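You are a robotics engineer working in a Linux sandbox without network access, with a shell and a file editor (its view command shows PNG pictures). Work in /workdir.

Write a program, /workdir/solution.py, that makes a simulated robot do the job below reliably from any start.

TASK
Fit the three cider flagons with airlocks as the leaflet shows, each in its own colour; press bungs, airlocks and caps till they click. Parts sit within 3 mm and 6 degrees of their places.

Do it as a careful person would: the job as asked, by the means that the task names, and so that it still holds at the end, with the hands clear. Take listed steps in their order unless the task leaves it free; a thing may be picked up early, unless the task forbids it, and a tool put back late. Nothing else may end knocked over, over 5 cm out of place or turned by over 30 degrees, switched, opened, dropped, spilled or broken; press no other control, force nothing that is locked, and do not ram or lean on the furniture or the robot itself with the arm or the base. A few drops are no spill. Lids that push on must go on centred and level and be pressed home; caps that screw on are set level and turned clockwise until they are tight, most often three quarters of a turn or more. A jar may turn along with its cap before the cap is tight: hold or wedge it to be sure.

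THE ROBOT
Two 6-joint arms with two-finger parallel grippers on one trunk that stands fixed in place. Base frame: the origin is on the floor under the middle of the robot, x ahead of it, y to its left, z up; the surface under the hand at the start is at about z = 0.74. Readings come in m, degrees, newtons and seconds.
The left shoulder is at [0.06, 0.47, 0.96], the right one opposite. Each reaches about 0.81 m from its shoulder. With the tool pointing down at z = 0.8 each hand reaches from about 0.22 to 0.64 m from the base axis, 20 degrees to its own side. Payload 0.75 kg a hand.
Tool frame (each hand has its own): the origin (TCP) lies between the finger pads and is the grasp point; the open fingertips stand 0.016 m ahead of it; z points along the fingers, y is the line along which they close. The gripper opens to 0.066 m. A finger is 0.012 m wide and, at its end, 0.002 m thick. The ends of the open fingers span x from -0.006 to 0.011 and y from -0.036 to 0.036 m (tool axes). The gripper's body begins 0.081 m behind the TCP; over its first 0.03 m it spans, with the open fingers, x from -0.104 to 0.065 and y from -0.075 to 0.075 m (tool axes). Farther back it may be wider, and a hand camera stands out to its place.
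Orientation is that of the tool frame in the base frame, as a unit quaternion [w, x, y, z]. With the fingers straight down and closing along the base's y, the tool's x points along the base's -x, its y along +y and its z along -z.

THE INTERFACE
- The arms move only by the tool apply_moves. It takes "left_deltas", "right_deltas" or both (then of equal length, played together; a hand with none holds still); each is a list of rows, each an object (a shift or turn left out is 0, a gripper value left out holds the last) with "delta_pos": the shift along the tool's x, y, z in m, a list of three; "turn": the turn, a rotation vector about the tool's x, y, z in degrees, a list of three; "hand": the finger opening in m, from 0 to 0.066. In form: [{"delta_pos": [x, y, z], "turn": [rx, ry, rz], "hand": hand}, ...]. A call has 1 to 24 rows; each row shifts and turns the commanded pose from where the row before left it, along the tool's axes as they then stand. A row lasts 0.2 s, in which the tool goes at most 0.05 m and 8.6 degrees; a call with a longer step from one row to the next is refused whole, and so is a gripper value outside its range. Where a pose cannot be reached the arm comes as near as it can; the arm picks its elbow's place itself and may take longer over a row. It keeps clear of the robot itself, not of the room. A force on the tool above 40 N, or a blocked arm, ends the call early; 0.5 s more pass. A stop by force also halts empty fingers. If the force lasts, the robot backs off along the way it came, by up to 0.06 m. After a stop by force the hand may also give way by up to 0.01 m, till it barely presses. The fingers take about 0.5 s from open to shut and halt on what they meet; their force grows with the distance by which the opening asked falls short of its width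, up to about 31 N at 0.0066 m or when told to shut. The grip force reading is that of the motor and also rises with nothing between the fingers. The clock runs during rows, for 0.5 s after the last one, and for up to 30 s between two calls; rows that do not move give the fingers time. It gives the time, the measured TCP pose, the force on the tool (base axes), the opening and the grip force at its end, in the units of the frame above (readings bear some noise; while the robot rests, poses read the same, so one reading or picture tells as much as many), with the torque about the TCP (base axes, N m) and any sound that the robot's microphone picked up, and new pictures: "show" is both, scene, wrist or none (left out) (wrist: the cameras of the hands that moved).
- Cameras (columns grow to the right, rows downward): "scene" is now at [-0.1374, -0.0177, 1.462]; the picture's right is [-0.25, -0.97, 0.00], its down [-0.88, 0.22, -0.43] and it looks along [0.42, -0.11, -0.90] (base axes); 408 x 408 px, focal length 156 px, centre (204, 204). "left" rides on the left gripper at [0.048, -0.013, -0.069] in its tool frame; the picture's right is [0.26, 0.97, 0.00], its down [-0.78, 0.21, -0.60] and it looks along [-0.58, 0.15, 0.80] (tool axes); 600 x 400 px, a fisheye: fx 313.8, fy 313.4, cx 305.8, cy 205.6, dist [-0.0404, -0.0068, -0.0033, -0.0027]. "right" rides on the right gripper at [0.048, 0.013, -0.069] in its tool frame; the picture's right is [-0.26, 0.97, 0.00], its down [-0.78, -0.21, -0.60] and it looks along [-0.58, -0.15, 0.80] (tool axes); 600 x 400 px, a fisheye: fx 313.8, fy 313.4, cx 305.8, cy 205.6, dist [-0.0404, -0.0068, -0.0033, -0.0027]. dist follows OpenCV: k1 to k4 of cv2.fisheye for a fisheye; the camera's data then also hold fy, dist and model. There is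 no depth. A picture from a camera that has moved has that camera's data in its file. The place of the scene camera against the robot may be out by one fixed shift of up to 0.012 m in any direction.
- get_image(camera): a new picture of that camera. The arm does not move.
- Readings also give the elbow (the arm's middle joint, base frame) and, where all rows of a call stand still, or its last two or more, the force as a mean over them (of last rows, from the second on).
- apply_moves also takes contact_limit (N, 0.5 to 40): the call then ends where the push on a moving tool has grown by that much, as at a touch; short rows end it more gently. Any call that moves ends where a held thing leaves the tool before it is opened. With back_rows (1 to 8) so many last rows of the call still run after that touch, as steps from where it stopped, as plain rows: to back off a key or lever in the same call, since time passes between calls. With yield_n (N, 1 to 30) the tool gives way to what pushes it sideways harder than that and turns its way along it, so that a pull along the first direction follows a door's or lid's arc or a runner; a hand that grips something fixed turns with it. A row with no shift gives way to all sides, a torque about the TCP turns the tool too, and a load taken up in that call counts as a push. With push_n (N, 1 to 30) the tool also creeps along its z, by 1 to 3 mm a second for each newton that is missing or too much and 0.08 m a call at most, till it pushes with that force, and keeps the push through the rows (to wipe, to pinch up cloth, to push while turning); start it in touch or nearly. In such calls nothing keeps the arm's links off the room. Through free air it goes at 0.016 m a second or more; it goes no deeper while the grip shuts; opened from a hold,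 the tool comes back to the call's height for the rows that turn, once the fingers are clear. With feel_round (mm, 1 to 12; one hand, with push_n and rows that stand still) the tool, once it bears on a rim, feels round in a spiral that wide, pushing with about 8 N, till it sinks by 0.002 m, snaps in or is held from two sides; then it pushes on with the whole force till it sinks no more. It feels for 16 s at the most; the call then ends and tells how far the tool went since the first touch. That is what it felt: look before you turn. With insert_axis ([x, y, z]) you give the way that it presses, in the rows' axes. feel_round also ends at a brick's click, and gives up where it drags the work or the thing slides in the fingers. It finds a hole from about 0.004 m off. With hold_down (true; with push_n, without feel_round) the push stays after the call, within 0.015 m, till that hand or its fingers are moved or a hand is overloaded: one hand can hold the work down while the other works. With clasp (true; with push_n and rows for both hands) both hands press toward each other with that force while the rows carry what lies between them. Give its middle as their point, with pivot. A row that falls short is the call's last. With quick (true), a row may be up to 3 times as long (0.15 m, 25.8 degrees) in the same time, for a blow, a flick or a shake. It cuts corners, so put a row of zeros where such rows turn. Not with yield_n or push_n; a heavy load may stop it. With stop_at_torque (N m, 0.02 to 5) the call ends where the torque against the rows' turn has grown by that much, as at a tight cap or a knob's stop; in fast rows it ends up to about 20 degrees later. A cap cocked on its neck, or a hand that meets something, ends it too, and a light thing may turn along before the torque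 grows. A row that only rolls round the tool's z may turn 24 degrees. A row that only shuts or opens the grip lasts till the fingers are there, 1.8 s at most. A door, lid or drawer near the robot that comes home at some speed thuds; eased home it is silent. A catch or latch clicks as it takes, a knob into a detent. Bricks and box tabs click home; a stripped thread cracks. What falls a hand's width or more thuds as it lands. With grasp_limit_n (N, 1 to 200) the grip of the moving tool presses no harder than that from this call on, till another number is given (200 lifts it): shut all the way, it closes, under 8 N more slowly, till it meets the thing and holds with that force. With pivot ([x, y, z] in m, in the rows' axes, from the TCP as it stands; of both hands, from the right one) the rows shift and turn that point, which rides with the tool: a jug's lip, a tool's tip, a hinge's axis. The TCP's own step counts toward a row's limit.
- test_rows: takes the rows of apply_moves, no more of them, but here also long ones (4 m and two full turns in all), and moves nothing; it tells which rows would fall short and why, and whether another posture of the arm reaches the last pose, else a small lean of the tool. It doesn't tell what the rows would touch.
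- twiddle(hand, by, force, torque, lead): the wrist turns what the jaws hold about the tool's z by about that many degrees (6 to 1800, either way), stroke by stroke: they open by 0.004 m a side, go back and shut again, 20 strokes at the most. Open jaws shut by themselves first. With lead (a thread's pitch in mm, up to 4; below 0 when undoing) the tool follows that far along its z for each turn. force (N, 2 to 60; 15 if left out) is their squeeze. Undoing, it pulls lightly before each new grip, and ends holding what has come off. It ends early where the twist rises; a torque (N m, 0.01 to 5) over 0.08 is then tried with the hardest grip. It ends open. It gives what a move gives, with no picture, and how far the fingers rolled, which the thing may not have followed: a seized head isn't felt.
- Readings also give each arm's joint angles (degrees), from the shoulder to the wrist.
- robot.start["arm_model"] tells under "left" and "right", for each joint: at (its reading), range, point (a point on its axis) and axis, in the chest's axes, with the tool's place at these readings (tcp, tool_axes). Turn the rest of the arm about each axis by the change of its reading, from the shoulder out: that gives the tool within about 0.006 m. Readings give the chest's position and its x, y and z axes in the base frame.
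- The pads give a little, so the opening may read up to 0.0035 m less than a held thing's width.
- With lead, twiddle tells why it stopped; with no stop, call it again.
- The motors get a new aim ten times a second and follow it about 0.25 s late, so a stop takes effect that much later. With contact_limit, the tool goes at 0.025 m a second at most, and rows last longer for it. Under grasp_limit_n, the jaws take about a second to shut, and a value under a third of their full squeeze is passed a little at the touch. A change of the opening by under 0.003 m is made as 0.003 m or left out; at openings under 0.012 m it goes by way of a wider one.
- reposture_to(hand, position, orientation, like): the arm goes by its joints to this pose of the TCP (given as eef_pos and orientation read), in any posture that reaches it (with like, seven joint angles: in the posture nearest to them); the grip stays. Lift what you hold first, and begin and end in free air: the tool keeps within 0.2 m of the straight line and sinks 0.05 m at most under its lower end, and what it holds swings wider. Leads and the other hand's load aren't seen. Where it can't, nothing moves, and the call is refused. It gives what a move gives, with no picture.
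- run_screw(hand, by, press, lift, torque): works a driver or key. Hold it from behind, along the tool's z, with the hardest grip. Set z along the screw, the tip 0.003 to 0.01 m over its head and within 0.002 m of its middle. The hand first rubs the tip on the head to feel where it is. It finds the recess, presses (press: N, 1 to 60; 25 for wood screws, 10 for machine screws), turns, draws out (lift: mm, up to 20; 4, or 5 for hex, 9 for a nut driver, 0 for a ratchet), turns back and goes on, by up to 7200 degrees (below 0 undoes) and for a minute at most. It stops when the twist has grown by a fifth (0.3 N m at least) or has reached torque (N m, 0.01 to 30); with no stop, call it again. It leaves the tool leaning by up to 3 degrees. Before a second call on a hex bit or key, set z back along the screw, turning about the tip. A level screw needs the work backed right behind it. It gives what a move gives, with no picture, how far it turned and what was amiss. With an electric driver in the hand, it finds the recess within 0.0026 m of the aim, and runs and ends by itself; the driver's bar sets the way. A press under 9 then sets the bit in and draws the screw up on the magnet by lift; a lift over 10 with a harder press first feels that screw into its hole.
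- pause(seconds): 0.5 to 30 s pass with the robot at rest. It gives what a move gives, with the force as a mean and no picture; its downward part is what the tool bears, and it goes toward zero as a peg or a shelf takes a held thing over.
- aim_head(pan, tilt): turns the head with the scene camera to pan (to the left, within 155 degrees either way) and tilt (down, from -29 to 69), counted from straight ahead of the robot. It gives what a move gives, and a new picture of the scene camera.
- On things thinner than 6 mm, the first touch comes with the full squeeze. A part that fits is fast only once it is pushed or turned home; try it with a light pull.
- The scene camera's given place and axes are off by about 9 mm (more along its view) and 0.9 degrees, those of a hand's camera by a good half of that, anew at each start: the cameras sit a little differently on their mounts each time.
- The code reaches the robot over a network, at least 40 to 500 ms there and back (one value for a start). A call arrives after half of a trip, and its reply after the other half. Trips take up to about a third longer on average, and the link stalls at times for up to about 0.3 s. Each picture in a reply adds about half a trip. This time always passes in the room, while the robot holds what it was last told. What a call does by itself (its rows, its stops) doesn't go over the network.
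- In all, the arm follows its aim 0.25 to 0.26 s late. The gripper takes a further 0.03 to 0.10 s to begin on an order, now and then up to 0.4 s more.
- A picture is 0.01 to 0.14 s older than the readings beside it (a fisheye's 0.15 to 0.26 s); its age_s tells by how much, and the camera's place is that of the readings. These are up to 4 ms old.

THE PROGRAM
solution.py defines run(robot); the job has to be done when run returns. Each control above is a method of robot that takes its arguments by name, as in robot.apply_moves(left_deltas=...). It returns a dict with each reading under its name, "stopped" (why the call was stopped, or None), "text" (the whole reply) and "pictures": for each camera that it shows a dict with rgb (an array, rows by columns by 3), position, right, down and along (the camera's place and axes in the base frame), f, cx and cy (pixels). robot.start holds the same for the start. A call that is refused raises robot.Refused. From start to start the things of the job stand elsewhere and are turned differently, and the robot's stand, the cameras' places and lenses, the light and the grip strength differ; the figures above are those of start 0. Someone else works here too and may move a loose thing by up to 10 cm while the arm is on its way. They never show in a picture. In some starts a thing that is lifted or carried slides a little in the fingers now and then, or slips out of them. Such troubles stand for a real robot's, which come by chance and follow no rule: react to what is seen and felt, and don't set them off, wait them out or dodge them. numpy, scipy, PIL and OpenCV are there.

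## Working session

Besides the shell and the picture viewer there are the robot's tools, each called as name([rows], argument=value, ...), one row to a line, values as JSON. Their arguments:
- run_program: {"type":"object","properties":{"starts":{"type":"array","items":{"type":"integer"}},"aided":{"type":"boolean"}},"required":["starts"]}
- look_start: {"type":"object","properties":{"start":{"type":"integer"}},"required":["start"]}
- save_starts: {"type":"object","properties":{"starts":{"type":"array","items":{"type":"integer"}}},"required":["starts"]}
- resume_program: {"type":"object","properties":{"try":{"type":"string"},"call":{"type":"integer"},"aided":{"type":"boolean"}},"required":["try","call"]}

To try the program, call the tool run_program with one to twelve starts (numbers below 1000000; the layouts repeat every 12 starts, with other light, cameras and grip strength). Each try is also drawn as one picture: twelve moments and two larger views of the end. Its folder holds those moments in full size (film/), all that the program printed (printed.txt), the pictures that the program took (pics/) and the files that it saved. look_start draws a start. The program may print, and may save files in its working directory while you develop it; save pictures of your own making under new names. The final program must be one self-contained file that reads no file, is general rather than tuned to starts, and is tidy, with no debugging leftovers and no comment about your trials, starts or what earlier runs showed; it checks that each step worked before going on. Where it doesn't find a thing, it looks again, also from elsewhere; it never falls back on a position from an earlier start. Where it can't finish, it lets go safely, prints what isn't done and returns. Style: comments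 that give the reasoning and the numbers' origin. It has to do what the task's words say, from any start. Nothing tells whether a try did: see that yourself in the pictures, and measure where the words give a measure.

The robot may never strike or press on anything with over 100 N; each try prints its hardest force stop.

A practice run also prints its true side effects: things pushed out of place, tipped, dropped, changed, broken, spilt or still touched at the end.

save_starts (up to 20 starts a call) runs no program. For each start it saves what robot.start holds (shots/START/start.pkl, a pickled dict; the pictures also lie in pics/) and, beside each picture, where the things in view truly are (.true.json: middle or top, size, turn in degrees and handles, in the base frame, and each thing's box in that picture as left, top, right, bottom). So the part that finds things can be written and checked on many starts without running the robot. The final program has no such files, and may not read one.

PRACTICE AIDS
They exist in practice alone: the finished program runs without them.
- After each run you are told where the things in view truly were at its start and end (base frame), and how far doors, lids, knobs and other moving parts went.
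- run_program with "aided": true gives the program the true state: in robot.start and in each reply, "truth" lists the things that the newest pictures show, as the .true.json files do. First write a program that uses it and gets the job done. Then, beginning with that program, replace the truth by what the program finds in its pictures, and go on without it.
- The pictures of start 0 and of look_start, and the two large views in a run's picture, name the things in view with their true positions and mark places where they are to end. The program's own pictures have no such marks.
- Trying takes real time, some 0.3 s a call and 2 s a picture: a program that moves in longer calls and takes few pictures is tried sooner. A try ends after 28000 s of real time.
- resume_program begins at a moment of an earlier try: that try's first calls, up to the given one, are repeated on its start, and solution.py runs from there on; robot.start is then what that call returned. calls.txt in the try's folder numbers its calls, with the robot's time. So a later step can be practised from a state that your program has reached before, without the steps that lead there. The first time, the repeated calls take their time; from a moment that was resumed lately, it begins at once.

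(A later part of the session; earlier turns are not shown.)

run_program(starts=[0], aided=true)

```text
start 0: the program ran to its end; ended at 151 s after 144 calls; force stops 0; side effects: none; picture: runs/004_start0/film.png
truly, at the start (base frame, m): red neck ring middle [0.33, -0.066, 0.746], turned 128.0 degrees; float bell middle [0.3, -0.524, 0.761], turned 119.0 degrees; green neck ring middle [0.528, 0.039, 0.746], turned -149.0 degrees; float bell middle [0.256, -0.506, 0.761], turned -14.0 degrees; purple neck ring middle [0.263, -0.424, 0.746], turned -10.0 degrees; float bell middle [0.516, -0.701, 0.761], turned 3.0 degrees; red bung middle [0.499, -0.054, 0.753], turned -123.0 degrees; red airlock middle [0.528, -0.306, 0.757], turned -53.0 degrees; red dust cap middle [0.292, -0.618, 0.751], turned -7.0 degrees; green bung middle [0.569, -0.221, 0.753], turned 10.0 degrees; green airlock middle [0.514, -0.599, 0.757], turned -160.0 degrees; green dust cap middle [0.592, -0.408, 0.751], turned -29.0 degrees; purple bung middle [0.34, 0.169, 0.753], turned 45.0 degrees; purple airlock middle [0.46, -0.725, 0.757], turned -94.0 degrees; purple dust cap middle [0.298, -0.172, 0.751], turned -130.0 degrees; flagon carrier middle [0.4, -0.3, 0.81], turned -90.0 degrees
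truly, at the end (base frame, m): red neck ring middle [0.33, -0.066, 0.746], turned 128.0 degrees; float bell middle [0.3, -0.524, 0.761], turned 119.0 degrees; green neck ring middle [0.528, 0.039, 0.746], turned -149.0 degrees; float bell middle [0.256, -0.506, 0.761], turned -14.0 degrees; purple neck ring middle [0.263, -0.424, 0.746], turned -10.0 degrees; float bell middle [0.516, -0.701, 0.761], turned 3.0 degrees; red bung middle [0.499, -0.054, 0.753], turned -123.0 degrees; red airlock middle [0.528, -0.306, 0.757], turned -53.0 degrees; red dust cap middle [0.292, -0.618, 0.751], turned -7.0 degrees; green bung middle [0.569, -0.221, 0.753], turned 10.0 degrees; green airlock middle [0.514, -0.599, 0.757], turned -160.0 degrees; purple bung middle [0.34, 0.169, 0.753], turned 45.0 degrees; purple airlock middle [0.46, -0.725, 0.757], turned -94.0 degrees; purple dust cap middle [0.298, -0.172, 0.751], turned -130.0 degrees; flagon carrier middle [0.4, -0.3, 0.81], turned -90.0 degrees; airlock stand middle [0.395, -0.62, 0.753], turned -90.0 degrees
 0.97  ] err mm [-5.7 -2.1 -9.5] deg [-0.21  1.82 -0.11] None [1.7, 0.3, -6.5] 112.4
right go [ 0.592 -0.408  0.971] err mm [ 1.4  0.1 13.8] deg [-0.06 -0.92  0.35] None [-20.1, -2.7, -6.2] 115.5
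right go [ 0.592 -0.408  0.971] err mm [1.1 1.3 3. ] deg [ 0.13 -0.34  0.  ] None [5.2, 1.5, 5.6] 116.3
right go [ 0.592 -0.408  0.831] err mm [2.1 0.1 1.9] deg [ 0.02 -0.34 -0.46] None [3.1, 0.9, 4.1] 119.2
right go [ 0.592 -0.408  0.831] err mm [-0.7 -0.5 -2.5] deg [-0.02  0.34  0.  ] None [5.6, 0.7, 3.0] 120.0
right go [ 0.592 -0.408  0.791] err mm [-1.4 -0.8  4.6] deg [-0.01  0.11  0.  ] None [4.3, 0.5, 2.9] 122.2
right go [ 0.592 -0.408  0.791] err mm [-0.5 -0.7 -1.8] deg [ 0.01 -0.11  0.  ] None [-1.0, 0.5, 3.5] 123.0
right go [ 0.5914 -0.4087  0.97  ] err mm [ -2.5   0.  -29. ] deg [-0.27  2.74 -0.  ] None [-1.6, -0.3, -6.2] 126.3
right go [ 0.4  -0.41  0.96] err mm [ 2.9 -2.7 11.1] deg [-0.23 -1.29 -0.49] None [10.9, 1.2, 1.4] 128.3
right go [ 0.4  -0.41  0.96] err mm [ 0.5 -0.1  7. ] deg [ 0.44 -1.11  0.2 ] None [5.9, 0.9, 3.5] 129.1
right go [ 0.4   -0.41   0.915] err mm [0.4 0.8 7. ] deg [ 0.18 -0.79  0.32] None [2.7, 0.4, 4.9] 131.4
right go [ 0.4   -0.41   0.915] err mm [ 0.   0.  -0.6] deg [-0.24  0.09 -0.25] None [0.6, -0.9, 4.3] 132.2
right go [ 0.4  -0.41  0.92] err mm [ -0.5   1.6 -10.7] deg [-0.24  1.85  0.34] None [10.8, 3.2, -0.8] 134.7
right go [ 0.4  -0.41  0.92] err mm [-0.3  1.4 -0.9] deg [ 0.14 -0.33 -0.09] None [10.2, 2.0, -0.2] 135.5
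right go [ 0.4591 -0.3996  0.93  ] err mm [-5.087  -2.4271  8.    ] deg [ 0.23 -1.36 -0.14] None [-10.0, -0.8, -2.9] 138.0
right go [ 0.4591 -0.3996  0.93  ] err mm [ 1.313  -1.5271 -1.4   ] deg [ 0.1   0.12 -0.25] None [-11.8, -2.6, -1.8] 138.8
right go [ 0.461  -0.4008  0.97  ] err mm [ -0.9   1.5 -16. ] deg [-0.41  2.15  0.  ] None [-0.5, -0.2, -6.3] 141.1
right go [ 0.4  -0.3   0.96] err mm [ 4.6 -0.8  5.2] deg [-0.54 -0.72 -0.22] None [11.1, 5.5, 1.6] 142.5
right go [ 0.4  -0.3   0.96] err mm [0.8 0.1 0.5] deg [-0.39 -0.33  0.03] None [10.8, 4.7, 1.4] 143.3
right go [ 0.4   -0.3    0.915] err mm [ 1.2  3.8 13.3] deg [ 1.2  -1.6   0.26] None [2.1, 0.6, 5.0] 145.6
right go [ 0.4   -0.3    0.915] err mm [-0.2 -0.4  0.7] deg [ 0.19 -0.31  0.26] None [0.9, 1.0, 3.4] 146.4
right go [ 0.3553 -0.3224  0.92  ] err mm [ 0.8214  0.9607 -9.1   ] deg [-0.84  1.59 -0.04] None [7.6, 4.9, -0.9] 148.8
right go [ 0.3553 -0.3224  0.92  ] err mm [-0.9786  0.0607 -0.1   ] deg [ 0.24 -0.05  0.05] None [9.2, 6.2, 0.5] 149.6
```

```bash
cd /workdir; head -85 runs/004_start0/printed.txt; cat > dev/sheet.py <<'EOF'
import sys,cv2,numpy as np
out=sys.argv[1]; cols=int(sys.argv[2]); sc=float(sys.argv[3]); fs=sys.argv[4:]
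ims=[]
for f in fs:
    im=cv2.imread(f)
    if im.shape[:2]!=(400,600):
        c=np.zeros((400,600,3),np.uint8); k=min(400/im.shape[0],600/im.shape[1]); im=cv2.resize(im,None,fx=k,fy=k); c[:im.shape[0],:im.shape[1]]=im[:400,:600]; im=c
    im=cv2.resize(im,None,fx=sc,fy=sc,interpolation=cv2.INTER_CUBIC if sc>1 else cv2.INTER_AREA)
    cv2.putText(im,f.split('/')[-1][:-4],(3,14),0,0.5,(0,255,255),1); ims.append(im)
while len(ims)%cols: ims.append(ims[0]*0)
cv2.imwrite(out,np.vstack([np.hstack(ims[i:i+cols]) for i in range(0,len(ims),cols)]))
EOF
python3 dev/sheet.py v/a.png 3 1 $(ls runs/004_start0/pics/*right.png | tail -n +2 | head -12); python3 dev/sheet.py v/b.png 3 1 $(ls runs/004_start0/pics/*right.png | tail -n +14)
```

```text
right go [ 0.5  -0.55  0.95] err mm [-5.7  0.9  2.4] deg [0.34 0.46 0.23] None [-12.2, 3.1, -1.9] 2.2
 [ 494.3 -549.1  952.4] [0.34 0.46 0.23] fk [ 0.4 -0.  -0.2] [-10.4  18.7  85.4   0.2  76.5 -10.7] [-12.2, 3.1, -1.9]
pause [ 495.8 -549.5  952.7] [0.34 0.11 0.23] fk [ 0.5 -0.3  0.5] [-10.5  18.7  85.2   0.3  76.3 -10.8] [-9.4, 2.2, -1.1]
0 1 [ 496.6 -550.2  952.6] [ 0.34 -0.23  0.23] fk [ 0.7  0.2 -0.2] [-10.5  18.8  85.2   0.3  76.  -10.8] [-0.5, 1.4, 3.1]
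0 1 [ 496.6 -550.2  952.5] [ 0.34 -0.11  0.23] fk [ 0.7  0.2 -0.1] [-10.5  18.8  85.2   0.3  76.  -10.8] [-1.9, 1.4, 1.1]
0 1 [ 496.9 -550.3  952.2] [ 0.34 -0.23  0.23] fk [ 0.6  0.2 -0.3] [-10.5  18.8  85.3   0.3  75.8 -10.8] [3.8, -1.1, 3.4]
0 1 [ 497.1 -550.2  952. ] [ 0.34 -0.23  0.23] fk [ 0.3 -0.6 -0.1] [-10.6  18.8  85.3   0.3  75.8 -10.8] [2.7, -0.3, 3.3]
0 1 [ 495.9 -550.1  950.7] [0.23 0.11 0.23] fk [ 0.5 -0.5  0.2] [-10.6  18.8  85.5   0.3  75.8 -10.8] [6.6, -2.0, 2.9]
0 -1 [ 495.8 -550.1  950.5] [0.34 0.11 0.23] fk [ 0.2 -0.5 -0.1] [-10.6  18.8  85.6   0.3  75.8 -10.8] [2.6, 0.1, 0.9]
0 -1 [ 495.8 -550.1  950.4] [0.34 0.11 0.23] fk [ 0.2 -0.5 -0. ] [-10.6  18.8  85.6   0.3  75.8 -10.8] [-5.2, 0.9, 0.5]
0 -1 [ 496.2 -550.2  950.8] [0.34 0.   0.11] fk [ 0.2 -0.4  0.1] [-10.6  18.8  85.5   0.3  75.8 -10.9] [-12.5, 2.3, -3.3]
0 -1 [ 496.6 -550.2  951.2] [ 0.34 -0.11  0.11] fk [ 0.3 -0.5  0.2] [-10.6  18.8  85.4   0.3  75.8 -10.9] [-12.3, 2.8, -1.6]
0 -1 [ 497.4 -550.4  951.7] [ 0.34 -0.23  0.11] fk [ 0.4 -0.5 -0.1] [-10.6  18.9  85.2   0.3  75.8 -10.9] [-13.3, 1.7, -3.6]
0 -1 [ 498.5 -550.6  952. ] [ 0.34 -0.23  0.11] fk [ 0.1 -0.1 -0.4] [-10.6  19.1  84.9   0.4  76.  -10.8] [-12.1, 0.8, -3.6]
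0 -1 [ 500.  -550.8  951.1] [ 0.34 -0.11  0.11] fk [0.2 0.6 0.2] [-10.5  19.4  84.5   0.4  76.1 -10.8] [-12.0, 1.5, -2.5]
0 3 [ 500.1 -550.6  951.2] [ 0.34 -0.11  0.11] fk [ 0.6  0.3 -0.2] [-10.5  19.5  84.4   0.4  76.1 -10.8] [0.4, 0.3, 1.5]
0 -3 [ 500.5 -550.4  950.7] [ 0.34 -0.11  0.11] fk [0.6 0.  0. ] [-10.5  19.6  84.3   0.4  76.1 -10.8] [-12.3, 1.4, -2.5]
0 5 [ 498.4 -550.1  947.4] [0.34 0.34 0.11] fk [0.6 0.1 0.3] [-10.5  19.6  84.9   0.4  75.9 -10.8] [8.4, -1.2, 3.2]
0 -5 [ 499.9 -550.4  948.8] [0.46 0.   0.11] fk [0.5 0.2 0.4] [-10.5  19.6  84.6   0.4  75.9 -10.8] [-11.7, 1.4, -2.9]
1 1 [ 500.2 -550.3  949. ] [0.46 0.   0.11] fk [0.2 0.1 0.2] [-10.5  19.6  84.6   0.4  75.9 -10.8] [-11.4, 1.1, -2.3]
1 1 [ 500.6 -549.3  949.2] [0.46 0.   0.11] fk [ 0.5  0.5 -0.3] [-10.3  19.7  84.5   0.4  75.9 -10.6] [-9.1, 1.0, -2.2]
1 1 [ 500.7 -547.8  949.6] [0.46 0.11 0.11] fk [ 0.3 -0.2 -0.2] [-10.2  19.7  84.4   0.4  76.1 -10.4] [-10.3, 1.0, -3.2]
1 1 [ 501.1 -546.7  949.8] [0.46 0.   0.23] fk [ 0.2  0.3 -0.4] [-10.   19.7  84.4   0.4  76.1 -10.3] [-8.6, 0.4, -1.0]
1 1 [ 501.5 -545.2  949.9] [0.46 0.   0.23] fk [0.5 0.2 0. ] [ -9.8  19.7  84.3   0.4  76.1 -10.1] [-2.9, 0.8, 0.2]
1 -1 [ 501.6 -545.2  949.9] [0.46 0.   0.23] fk [0.4 0.2 0. ] [ -9.8  19.7  84.3   0.4  76.1 -10.1] [-8.3, 1.2, -1.5]
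1 -1 [ 501.8 -545.2  950.1] [0.46 0.   0.23] fk [0.7 0.1 0.4] [ -9.8  19.7  84.2   0.4  76.1 -10.1] [-8.5, 1.3, -2.1]
1 -1 [ 502.  -545.3  950.2] [0.46 0.   0.23] fk [0.5 0.2 0.3] [ -9.8  19.7  84.2   0.4  76.1 -10.2] [-6.5, 1.7, -0.3]
1 -1 [ 501.9 -546.   950.2] [0.46 0.   0.23] fk [ 0.5  0.2 -0.5] [ -9.9  19.8  84.2   0.4  76.1 -10.3] [-0.7, 0.1, 0.7]
1 -1 [ 501.7 -547.   950. ] [0.46 0.   0.23] fk [ 0.5  0.4 -0.3] [-10.   19.8  84.2   0.4  76.1 -10.4] [-0.8, 0.9, 1.4]
1 -1 [ 501.3 -548.8  949.9] [0.46 0.   0.23] fk [ 0.5 -0.1 -0.2] [-10.3  19.8  84.2   0.4  76.1 -10.6] [-0.6, 0.2, 0.8]
1 -1 [ 501.3 -548.9  949.8] [0.46 0.   0.23] fk [ 0.5 -0.  -0.1] [-10.3  19.8  84.2   0.4  76.1 -10.6] [-0.6, 0.3, 2.2]
1 3 [ 501.3 -548.7  949.6] [0.46 0.   0.11] fk [ 0.5 -0.2  0.1] [-10.3  19.8  84.2   0.4  76.1 -10.5] [-2.3, 0.1, 1.8]
1 -3 [ 501.3 -548.7  949.6] [0.46 0.   0.23] fk [ 0.5 -0.2  0.1] [-10.3  19.8  84.2   0.4  76.1 -10.6] [-2.6, 1.8, 0.5]
1 5 [ 501.9 -547.6  949.7] [0.46 0.   0.11] fk [ 0.2  0.2 -0. ] [-10.1  19.8  84.2   0.4  76.1 -10.4] [-4.1, 0.8, -0.5]
1 -5 [ 501.4 -549.6  949.6] [0.46 0.   0.23] fk [ 0.3 -0.1  0.1] [-10.4  19.8  84.2   0.4  76.1 -10.7] [-6.7, 2.9, -1.7]
2 1 [ 501.6 -549.8  949.7] [0.46 0.   0.23] fk [ 0.5  0.  -0.3] [-10.4  19.9  84.1   0.4  76.1 -10.7] [-6.8, 1.4, -1.0]
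2 1 [ 501.7 -549.9  949.7] [0.46 0.   0.23] fk [ 0.4  0.1 -0.3] [-10.4  19.9  84.1   0.4  76.1 -10.7] [-5.0, 1.5, 1.7]
2 1 [ 501.9 -550.1  949.5] [ 0.46 -0.11  0.23] fk [ 0.6  0.3 -0.1] [-10.4  19.9  84.1   0.4  76.  -10.7] [-4.3, 1.3, 0.9]
2 1 [ 502.9 -550.3  949.3] [ 0.34 -0.34  0.23] fk [0.3 0.3 0.1] [-10.4  19.9  84.1   0.4  75.8 -10.7] [0.7, 0.2, 4.2]
2 1 [ 503.2 -550.5  948.8] [ 0.34 -0.46  0.23] fk [ 0.4 -0.3  0.1] [-10.5  19.9  84.2   0.4  75.5 -10.7] [3.4, -0.7, 4.6]
2 -1 [ 503.  -550.1  948.3] [ 0.34 -0.34  0.11] fk [ 0.1 -0.7  0.1] [-10.5  19.9  84.3   0.4  75.5 -10.8] [3.4, -0.3, 1.8]
2 -1 [ 502.7 -550.2  948. ] [ 0.34 -0.34  0.11] fk [ 0.4 -0.6 -0.4] [-10.5  20.   84.3   0.4  75.5 -10.8] [3.3, 0.7, 2.3]
2 -1 [ 502.1 -550.4  948. ] [ 0.46 -0.11  0.11] fk [ 0.3 -0.2 -0.4] [-10.5  20.   84.3   0.4  75.7 -10.8] [-4.0, 1.5, -0.3]
2 -1 [ 501.6 -550.3  948.1] [0.46 0.   0.23] fk [ 0.1 -0.2 -0.5] [-10.5  20.   84.3   0.4  75.9 -10.8] [-7.5, 1.6, -1.8]
2 -1 [ 500.9 -550.3  948.4] [0.46 0.23 0.11] fk [ 0.6 -0.2 -0.3] [-10.5  20.   84.2   0.4  76.1 -10.8] [-10.9, 3.0, -3.2]
2 -1 [ 501.2 -550.4  948.6] [0.46 0.23 0.11] fk [-0.   0.  -0.5] [-10.5  20.   84.2   0.4  76.2 -10.8] [-7.5, 1.7, -2.3]
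2 -1 [ 501.2 -550.4  948.8] [0.46 0.23 0.11] fk [ 0.4 -0.1 -0.2] [-10.5  20.   84.1   0.4  76.2 -10.8] [-8.2, 2.1, -2.8]
2 3 [ 501.4 -550.5  948.9] [0.46 0.23 0.11] fk [ 0.2  0.  -0.3] [-10.5  20.   84.1   0.4  76.2 -10.8] [-4.7, 0.4, 0.4]
2 -3 [ 501.4 -550.6  948.9] [0.46 0.23 0.11] fk [0.7 0.  0.2] [-10.5  20.   84.    0.4  76.2 -10.8] [-3.4, 0.7, -1.9]
2 5 [ 502.5 -550.7  948.8] [ 0.46 -0.23  0.23] fk [ 0.6 -0.1  0.3] [-10.5  20.   84.    0.4  75.9 -10.8] [-0.1, 1.3, 3.3]
2 -5 [ 500.9 -550.5  948.7] [0.46 0.34 0.23] fk [0.5 0.1 0.4] [-10.5  20.   84.    0.4  76.4 -10.8] [-5.7, 1.5, -2.2]
right go [ 0.514 -0.599  0.977] err mm [-2.  -0.8  3.9] deg [-0.05 -0.34  0.12] None [-13.5, 4.2, -3.9] 64.3
right go [ 0.514 -0.599  0.977] err mm [ 0.1 -1.7  0.9] deg [-0.11  0.02 -0.35] None [-14.7, 3.8, -4.1] 65.1
right go [ 0.514 -0.599  0.837] err mm [ 5.5 -2.4  4. ] deg [-0.34 -0.76 -0.24] None [3.3, -0.6, 4.1] 67.9
right go [ 0.514 -0.599  0.837] err mm [-1.1  0.8 -3. ] deg [0.39 0.29 0.1 ] None [5.2, -1.3, 3.9] 68.8
right go [ 0.514 -0.599  0.797] err mm [1.5 1.8 3.5] deg [-0.13 -0.1  -0.01] None [2.2, -1.2, 3.6] 71.0
right go [ 0.514 -0.599  0.797] err mm [ 1.   1.9 -0.4] deg [-0.13 -0.1  -0.01] None [3.7, -0.4, 4.1] 71.8
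right go [ 0.5147 -0.5971  0.97  ] err mm [ -2.6   1.2 -23.5] deg [0.72 2.68 0.11] None [-1.4, -0.6, -5.0] 74.9
right go [ 0.292 -0.618  0.971] err mm [ 2.  -3.2  6.8] deg [-0.07 -1.89  0.49] None [8.7, -3.9, 1.4] 77.1
right go [ 0.292 -0.618  0.971] err mm [-0.3 -1.7  5.5] deg [-0.21 -1.13 -0.71] None [2.7, -4.3, 1.7] 77.9
right go [ 0.292 -0.618  0.831] err mm [2.7 0.6 3.8] deg [-0.32 -0.27  0.12] None [0.7, -2.3, 3.6] 80.8
right go [ 0.292 -0.618  0.831] err mm [ 0.7  1.1 -0.7] deg [-0.19  0.17  0.12] None [0.5, 1.4, 3.9] 81.6
right go [ 0.292 -0.618  0.791] err mm [ 2.2 -1.7  0.2] deg [ 0.12 -0.39 -0.1 ] None [3.3, -0.6, 4.8] 83.9
right go [ 0.292 -0.618  0.791] err mm [-1.1 -1.7 -1.7] deg [-0.16  0.28 -0.35] None [2.1, -3.2, 3.0] 84.7
right go [ 0.2904 -0.6194  0.97  ] err mm [ -5.8   5.2 -10.2] deg [1.13 1.82 0.1 ] None [0.4, 1.1, -7.1] 88.0
right go [ 0.3   -0.524  0.981] err mm [ 3.3 -6.5  6.4] deg [-0.8  -0.95 -0.29] None [8.8, -2.5, 0.6] 89.4
right go [ 0.3   -0.524  0.981] err mm [ 0.1 -0.4  2.2] deg [-0.37 -0.19  0.28] None [6.7, -2.4, 2.8] 90.2
right go [ 0.3   -0.524  0.841] err mm [0.  3.3 2.5] deg [-0.1  -0.91  0.28] None [2.1, -0.7, 5.2] 93.0
right go [ 0.3   -0.524  0.841] err mm [-2.7  3.6 -3.2] deg [ 0.15  0.33 -0.18] None [-5.7, 2.0, 0.2] 93.9
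right go [ 0.3   -0.524  0.801] err mm [ 3.7 -0.7  3.7] deg [ 0.1  -0.13 -0.06] None [2.7, 0.4, 5.7] 96.2
right go [ 0.3   -0.524  0.801] err mm [ 0.  -0.5 -0.2] deg [ 0.09 -0.24 -0.06] None [2.6, -0.2, 4.6] 97.0
right go [ 0.2997 -0.5246  0.97  ] err mm [-3.2 -1.4 -9.7] deg [ 0.56  1.9  -0.11] None [0.9, 0.9, -6.9] 100.1
right go [ 0.263 -0.424  0.966] err mm [ 5.7 -1.5  4.1] deg [-0.94 -0.91 -0.37] None [9.0, 1.4, 1.2] 101.5
right go [ 0.263 -0.424  0.966] err mm [-0.2  1.6  0.9] deg [-0.22 -0.14  0.44] None [8.8, 2.5, 0.5] 102.3
right go [ 0.263 -0.424  0.826] err mm [1.5 2.4 4.6] deg [ 0.44 -0.87 -0.02] None [1.6, 2.3, 4.8] 105.2
right go [ 0.263 -0.424  0.826] err mm [ 0.   1.  -1.5] deg [ 0.16 -0.44  0.09] None [0.0, 1.6, 4.7] 106.0
right go [ 0.263 -0.424  0.786] err mm [1.2 1.6 0.7] deg [0.   0.   0.09] None [1.9, 0.7, 5.4] 108.3
right go [ 0.263 -0.424  0.786] err mm [ 0.4  0.3 -0.6] deg [0.1  0.13 0.09] None [3.2, 1.2, 4.9] 109.1
right go [ 0.2631 -0.4239  0.97  ] err mm [-5.7 -2.1 -9.5] deg [-0.21  1.82 -0.11] None [1.7, 0.3, -6.5] 112.4
right go [ 0.592 -0.408  0.971] err mm [ 1.4  0.1 13.8] deg [-0.06 -0.92  0.35] None [-20.1, -2.7, -6.2] 115.5
right go [ 0.592 -0.408  0.971] err mm [1.1 1.3 3. ] deg [ 0.13 -0.34  0.  ] None [5.2, 1.5, 5.6] 116.3
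right go [ 0.592 -0.408  0.831] err mm [2.1 0.1 1.9] deg [ 0.02 -0.34 -0.46] None [3.1, 0.9, 4.1] 119.2
right go [ 0.592 -0.408  0.831] err mm [-0.7 -0.5 -2.5] deg [-0.02  0.34  0.  ] None [5.6, 0.7, 3.0] 120.0
right go [ 0.592 -0.408  0.791] err mm [-1.4 -0.8  4.6] deg [-0.01  0.11  0.  ] None [4.3, 0.5, 2.9] 122.2
right go [ 0.592 -0.408  0.791] err mm [-0.5 -0.7 -1.8] deg [ 0.01 -0.11  0.  ] None [-1.0, 0.5, 3.5] 123.0
```

View /workdir/v/a.png

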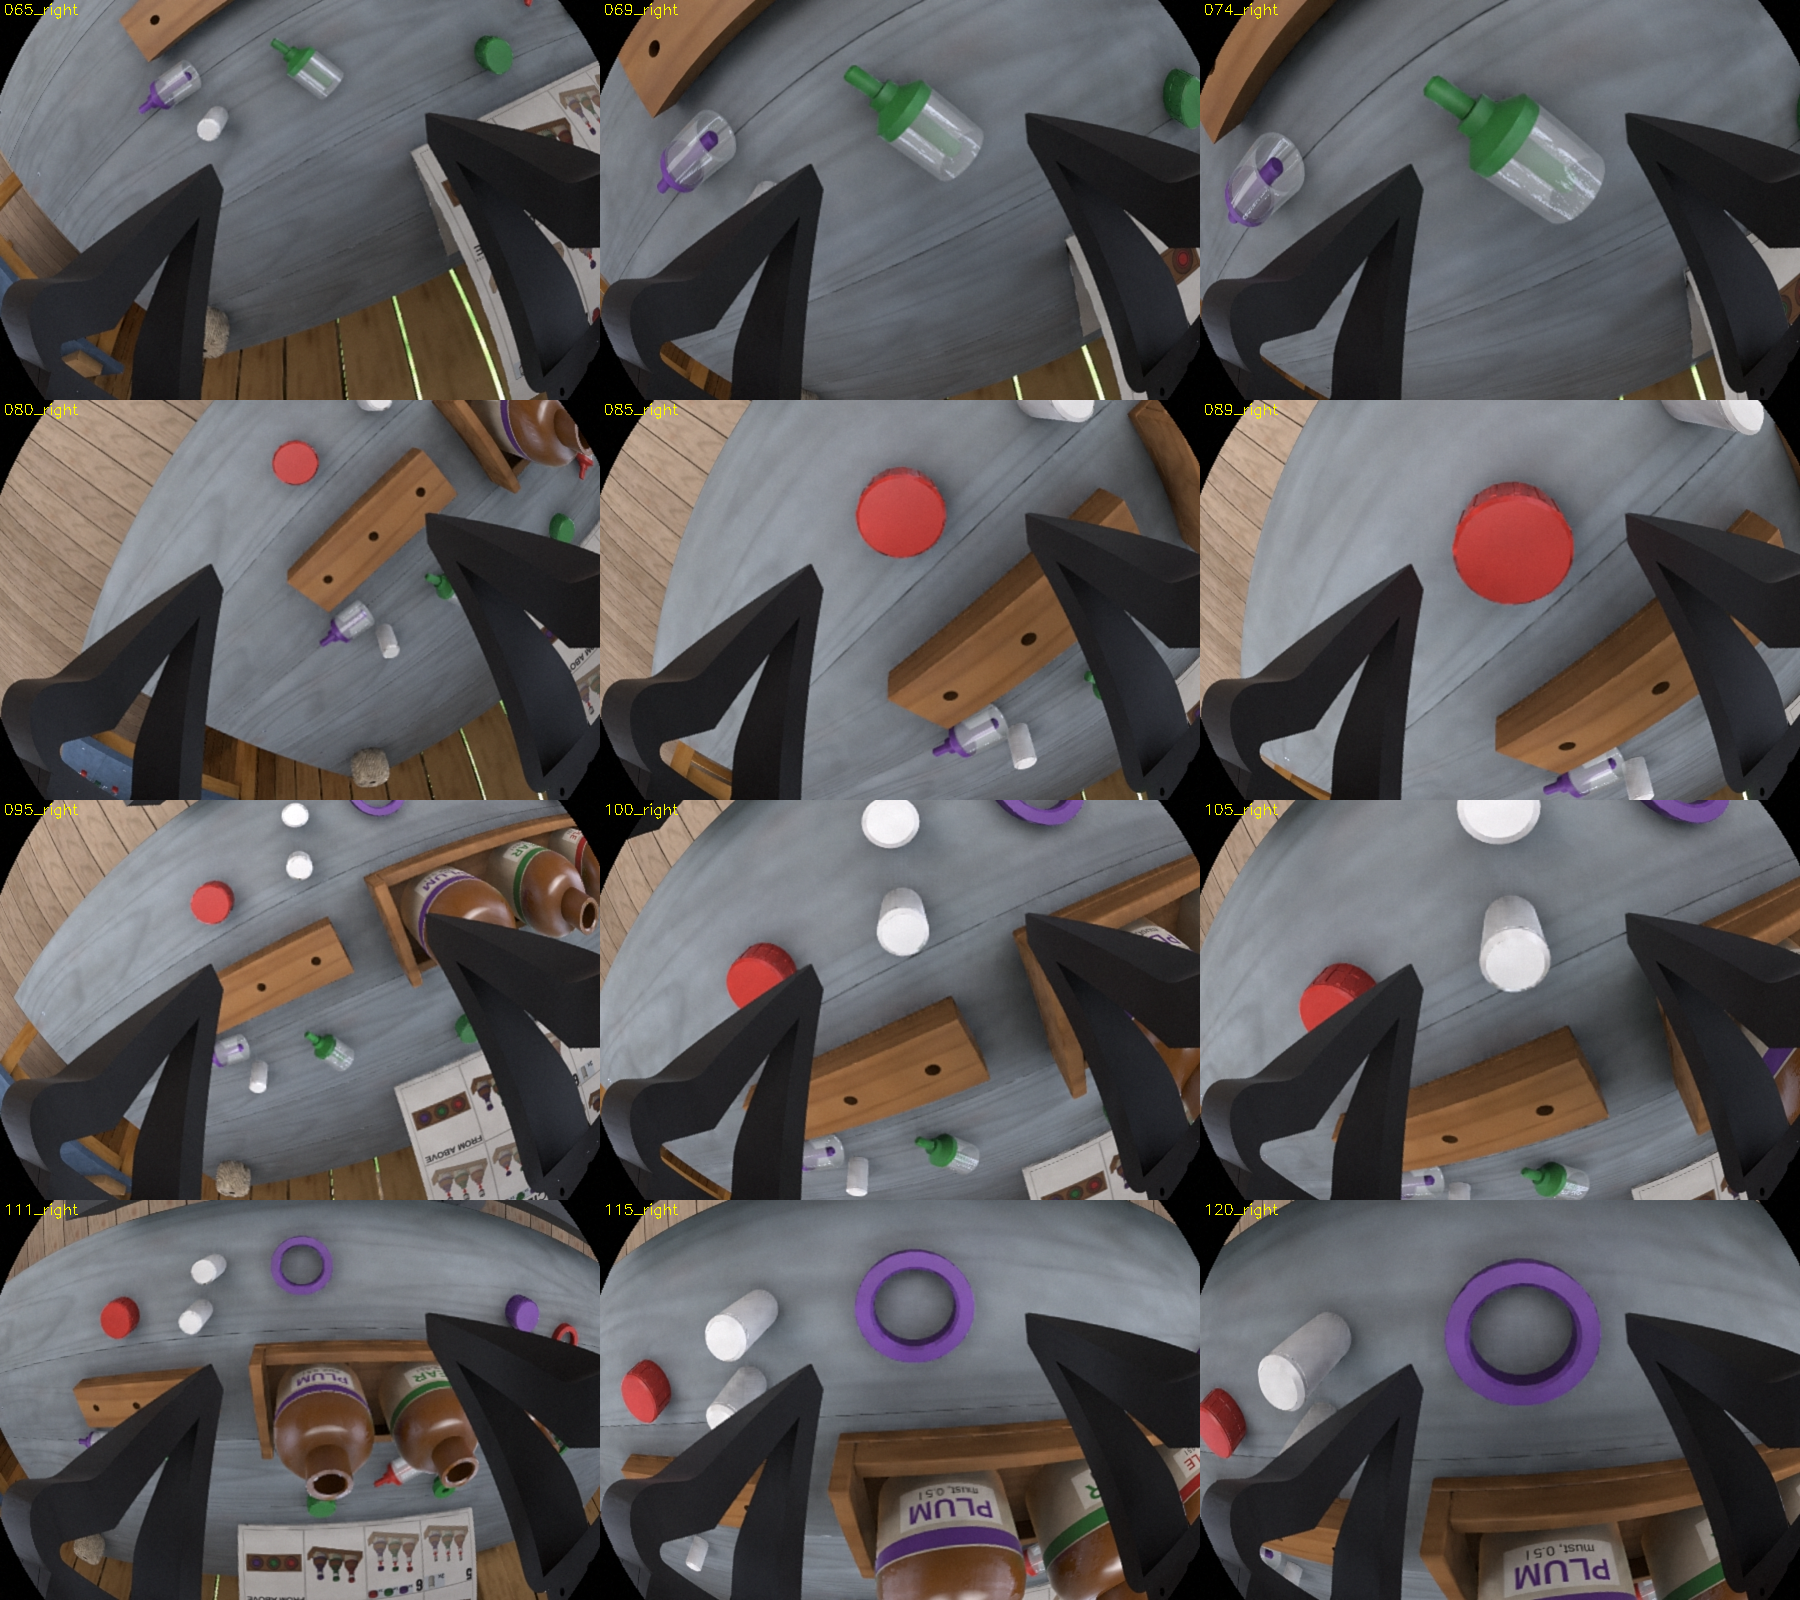

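View /workdir/v/b.png

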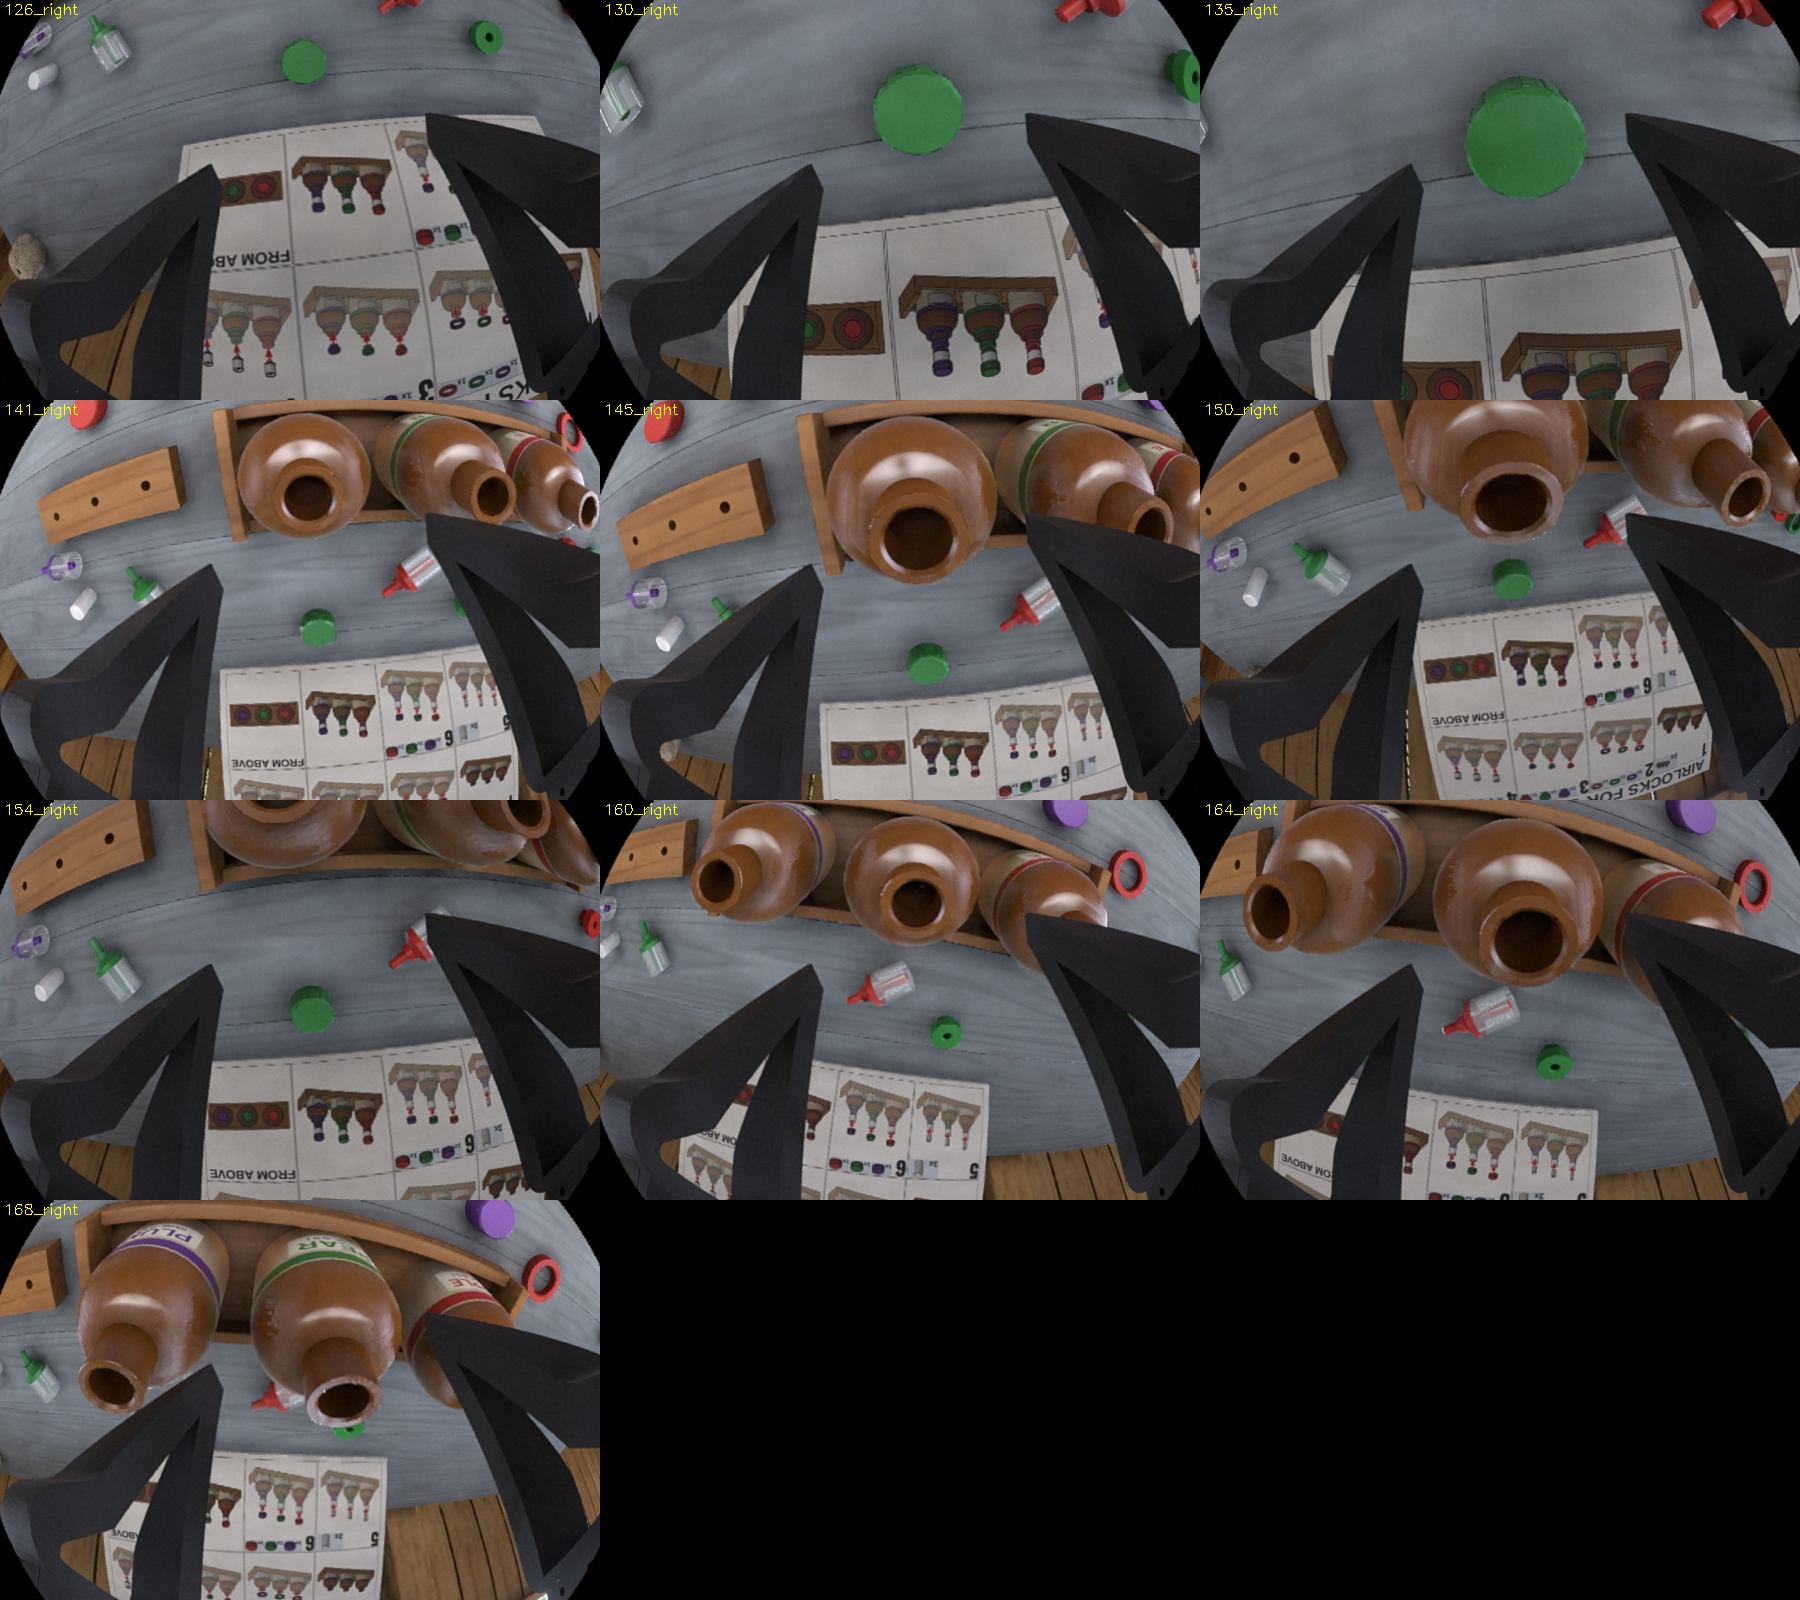

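```bash
cd /workdir; python3 - <<'EOF'
import pickle,sys,numpy as np,cv2
sys.path.insert(0,'dev')
from base0 import *
L=pickle.load(open('runs/004_start0/log.pkl','rb'))
def proj(pic,P,R=None,t=None):
    Rc=np.array([pic['right'],pic['down'],pic['along']]).T if R is None else R
    t=pic['position'] if t is None else t
    X=(np.atleast_2d(P)-t)@Rc
    r=np.hypot(X[:,0],X[:,1]); th=np.arctan2(r,X[:,2]); k=pic['dist']
    d=th*(1+k[0]*th**2+k[1]*th**4+k[2]*th**6+k[3]*th**8)/r
    return np.c_[pic['cx']+pic['f']*d*X[:,0],pic['cy']+pic['fy']*d*X[:,1]]
P=[r for r in L[1:] if r.get('pictures')]
ims=[]
for r in [P[0],P[3],P[6],P[9],P[10],P[15]]:
    pic=r['pictures']['right']; im=cv2.resize(pic['rgb'][...,::-1].copy(),None,fx=1.5,fy=1.5)
    for t in r['truth']:
        u=proj(pic,t['centre'])[0]
        if np.abs(u).max()<2000: cv2.drawMarker(im,tuple(int(x) for x in u*1.5),(0,255,255),0,10,1)
        if 'box' in t: b=[int(x*1.5) for x in t['box']]; cv2.rectangle(im,b[:2],b[2:],(255,0,255),1)
    ims.append(im)
print(P[0]['truth'][:3])
cv2.imwrite('v/a.png',np.vstack([np.hstack(ims[i:i+2]) for i in (0,2,4)]))
EOF
ls runs/004_start0/pics | head -12
```

```text
[{'name': 'red neck ring', 'centre': [0.33, -0.066, 0.746], 'size': [0.056, 0.056, 0.012], 'yaw': 128.0, 'tilt': 0, 'foot_top_z': [0.74, 0.752]}, {'name': 'float bell', 'centre': [0.3, -0.524, 0.761], 'size': [0.022, 0.022, 0.043], 'yaw': 119.0, 'tilt': 0, 'foot_top_z': [0.74, 0.783]}, {'name': 'green neck ring', 'centre': [0.528, 0.039, 0.746], 'size': [0.056, 0.056, 0.012], 'yaw': -149.0, 'tilt': 0, 'foot_top_z': [0.74, 0.752]}]
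000_left.json
000_left.png
000_right.json
000_right.png
000_scene.json
000_scene.png
065_right.json
065_right.png
069_right.json
069_right.png
074_right.json
074_right.png
```

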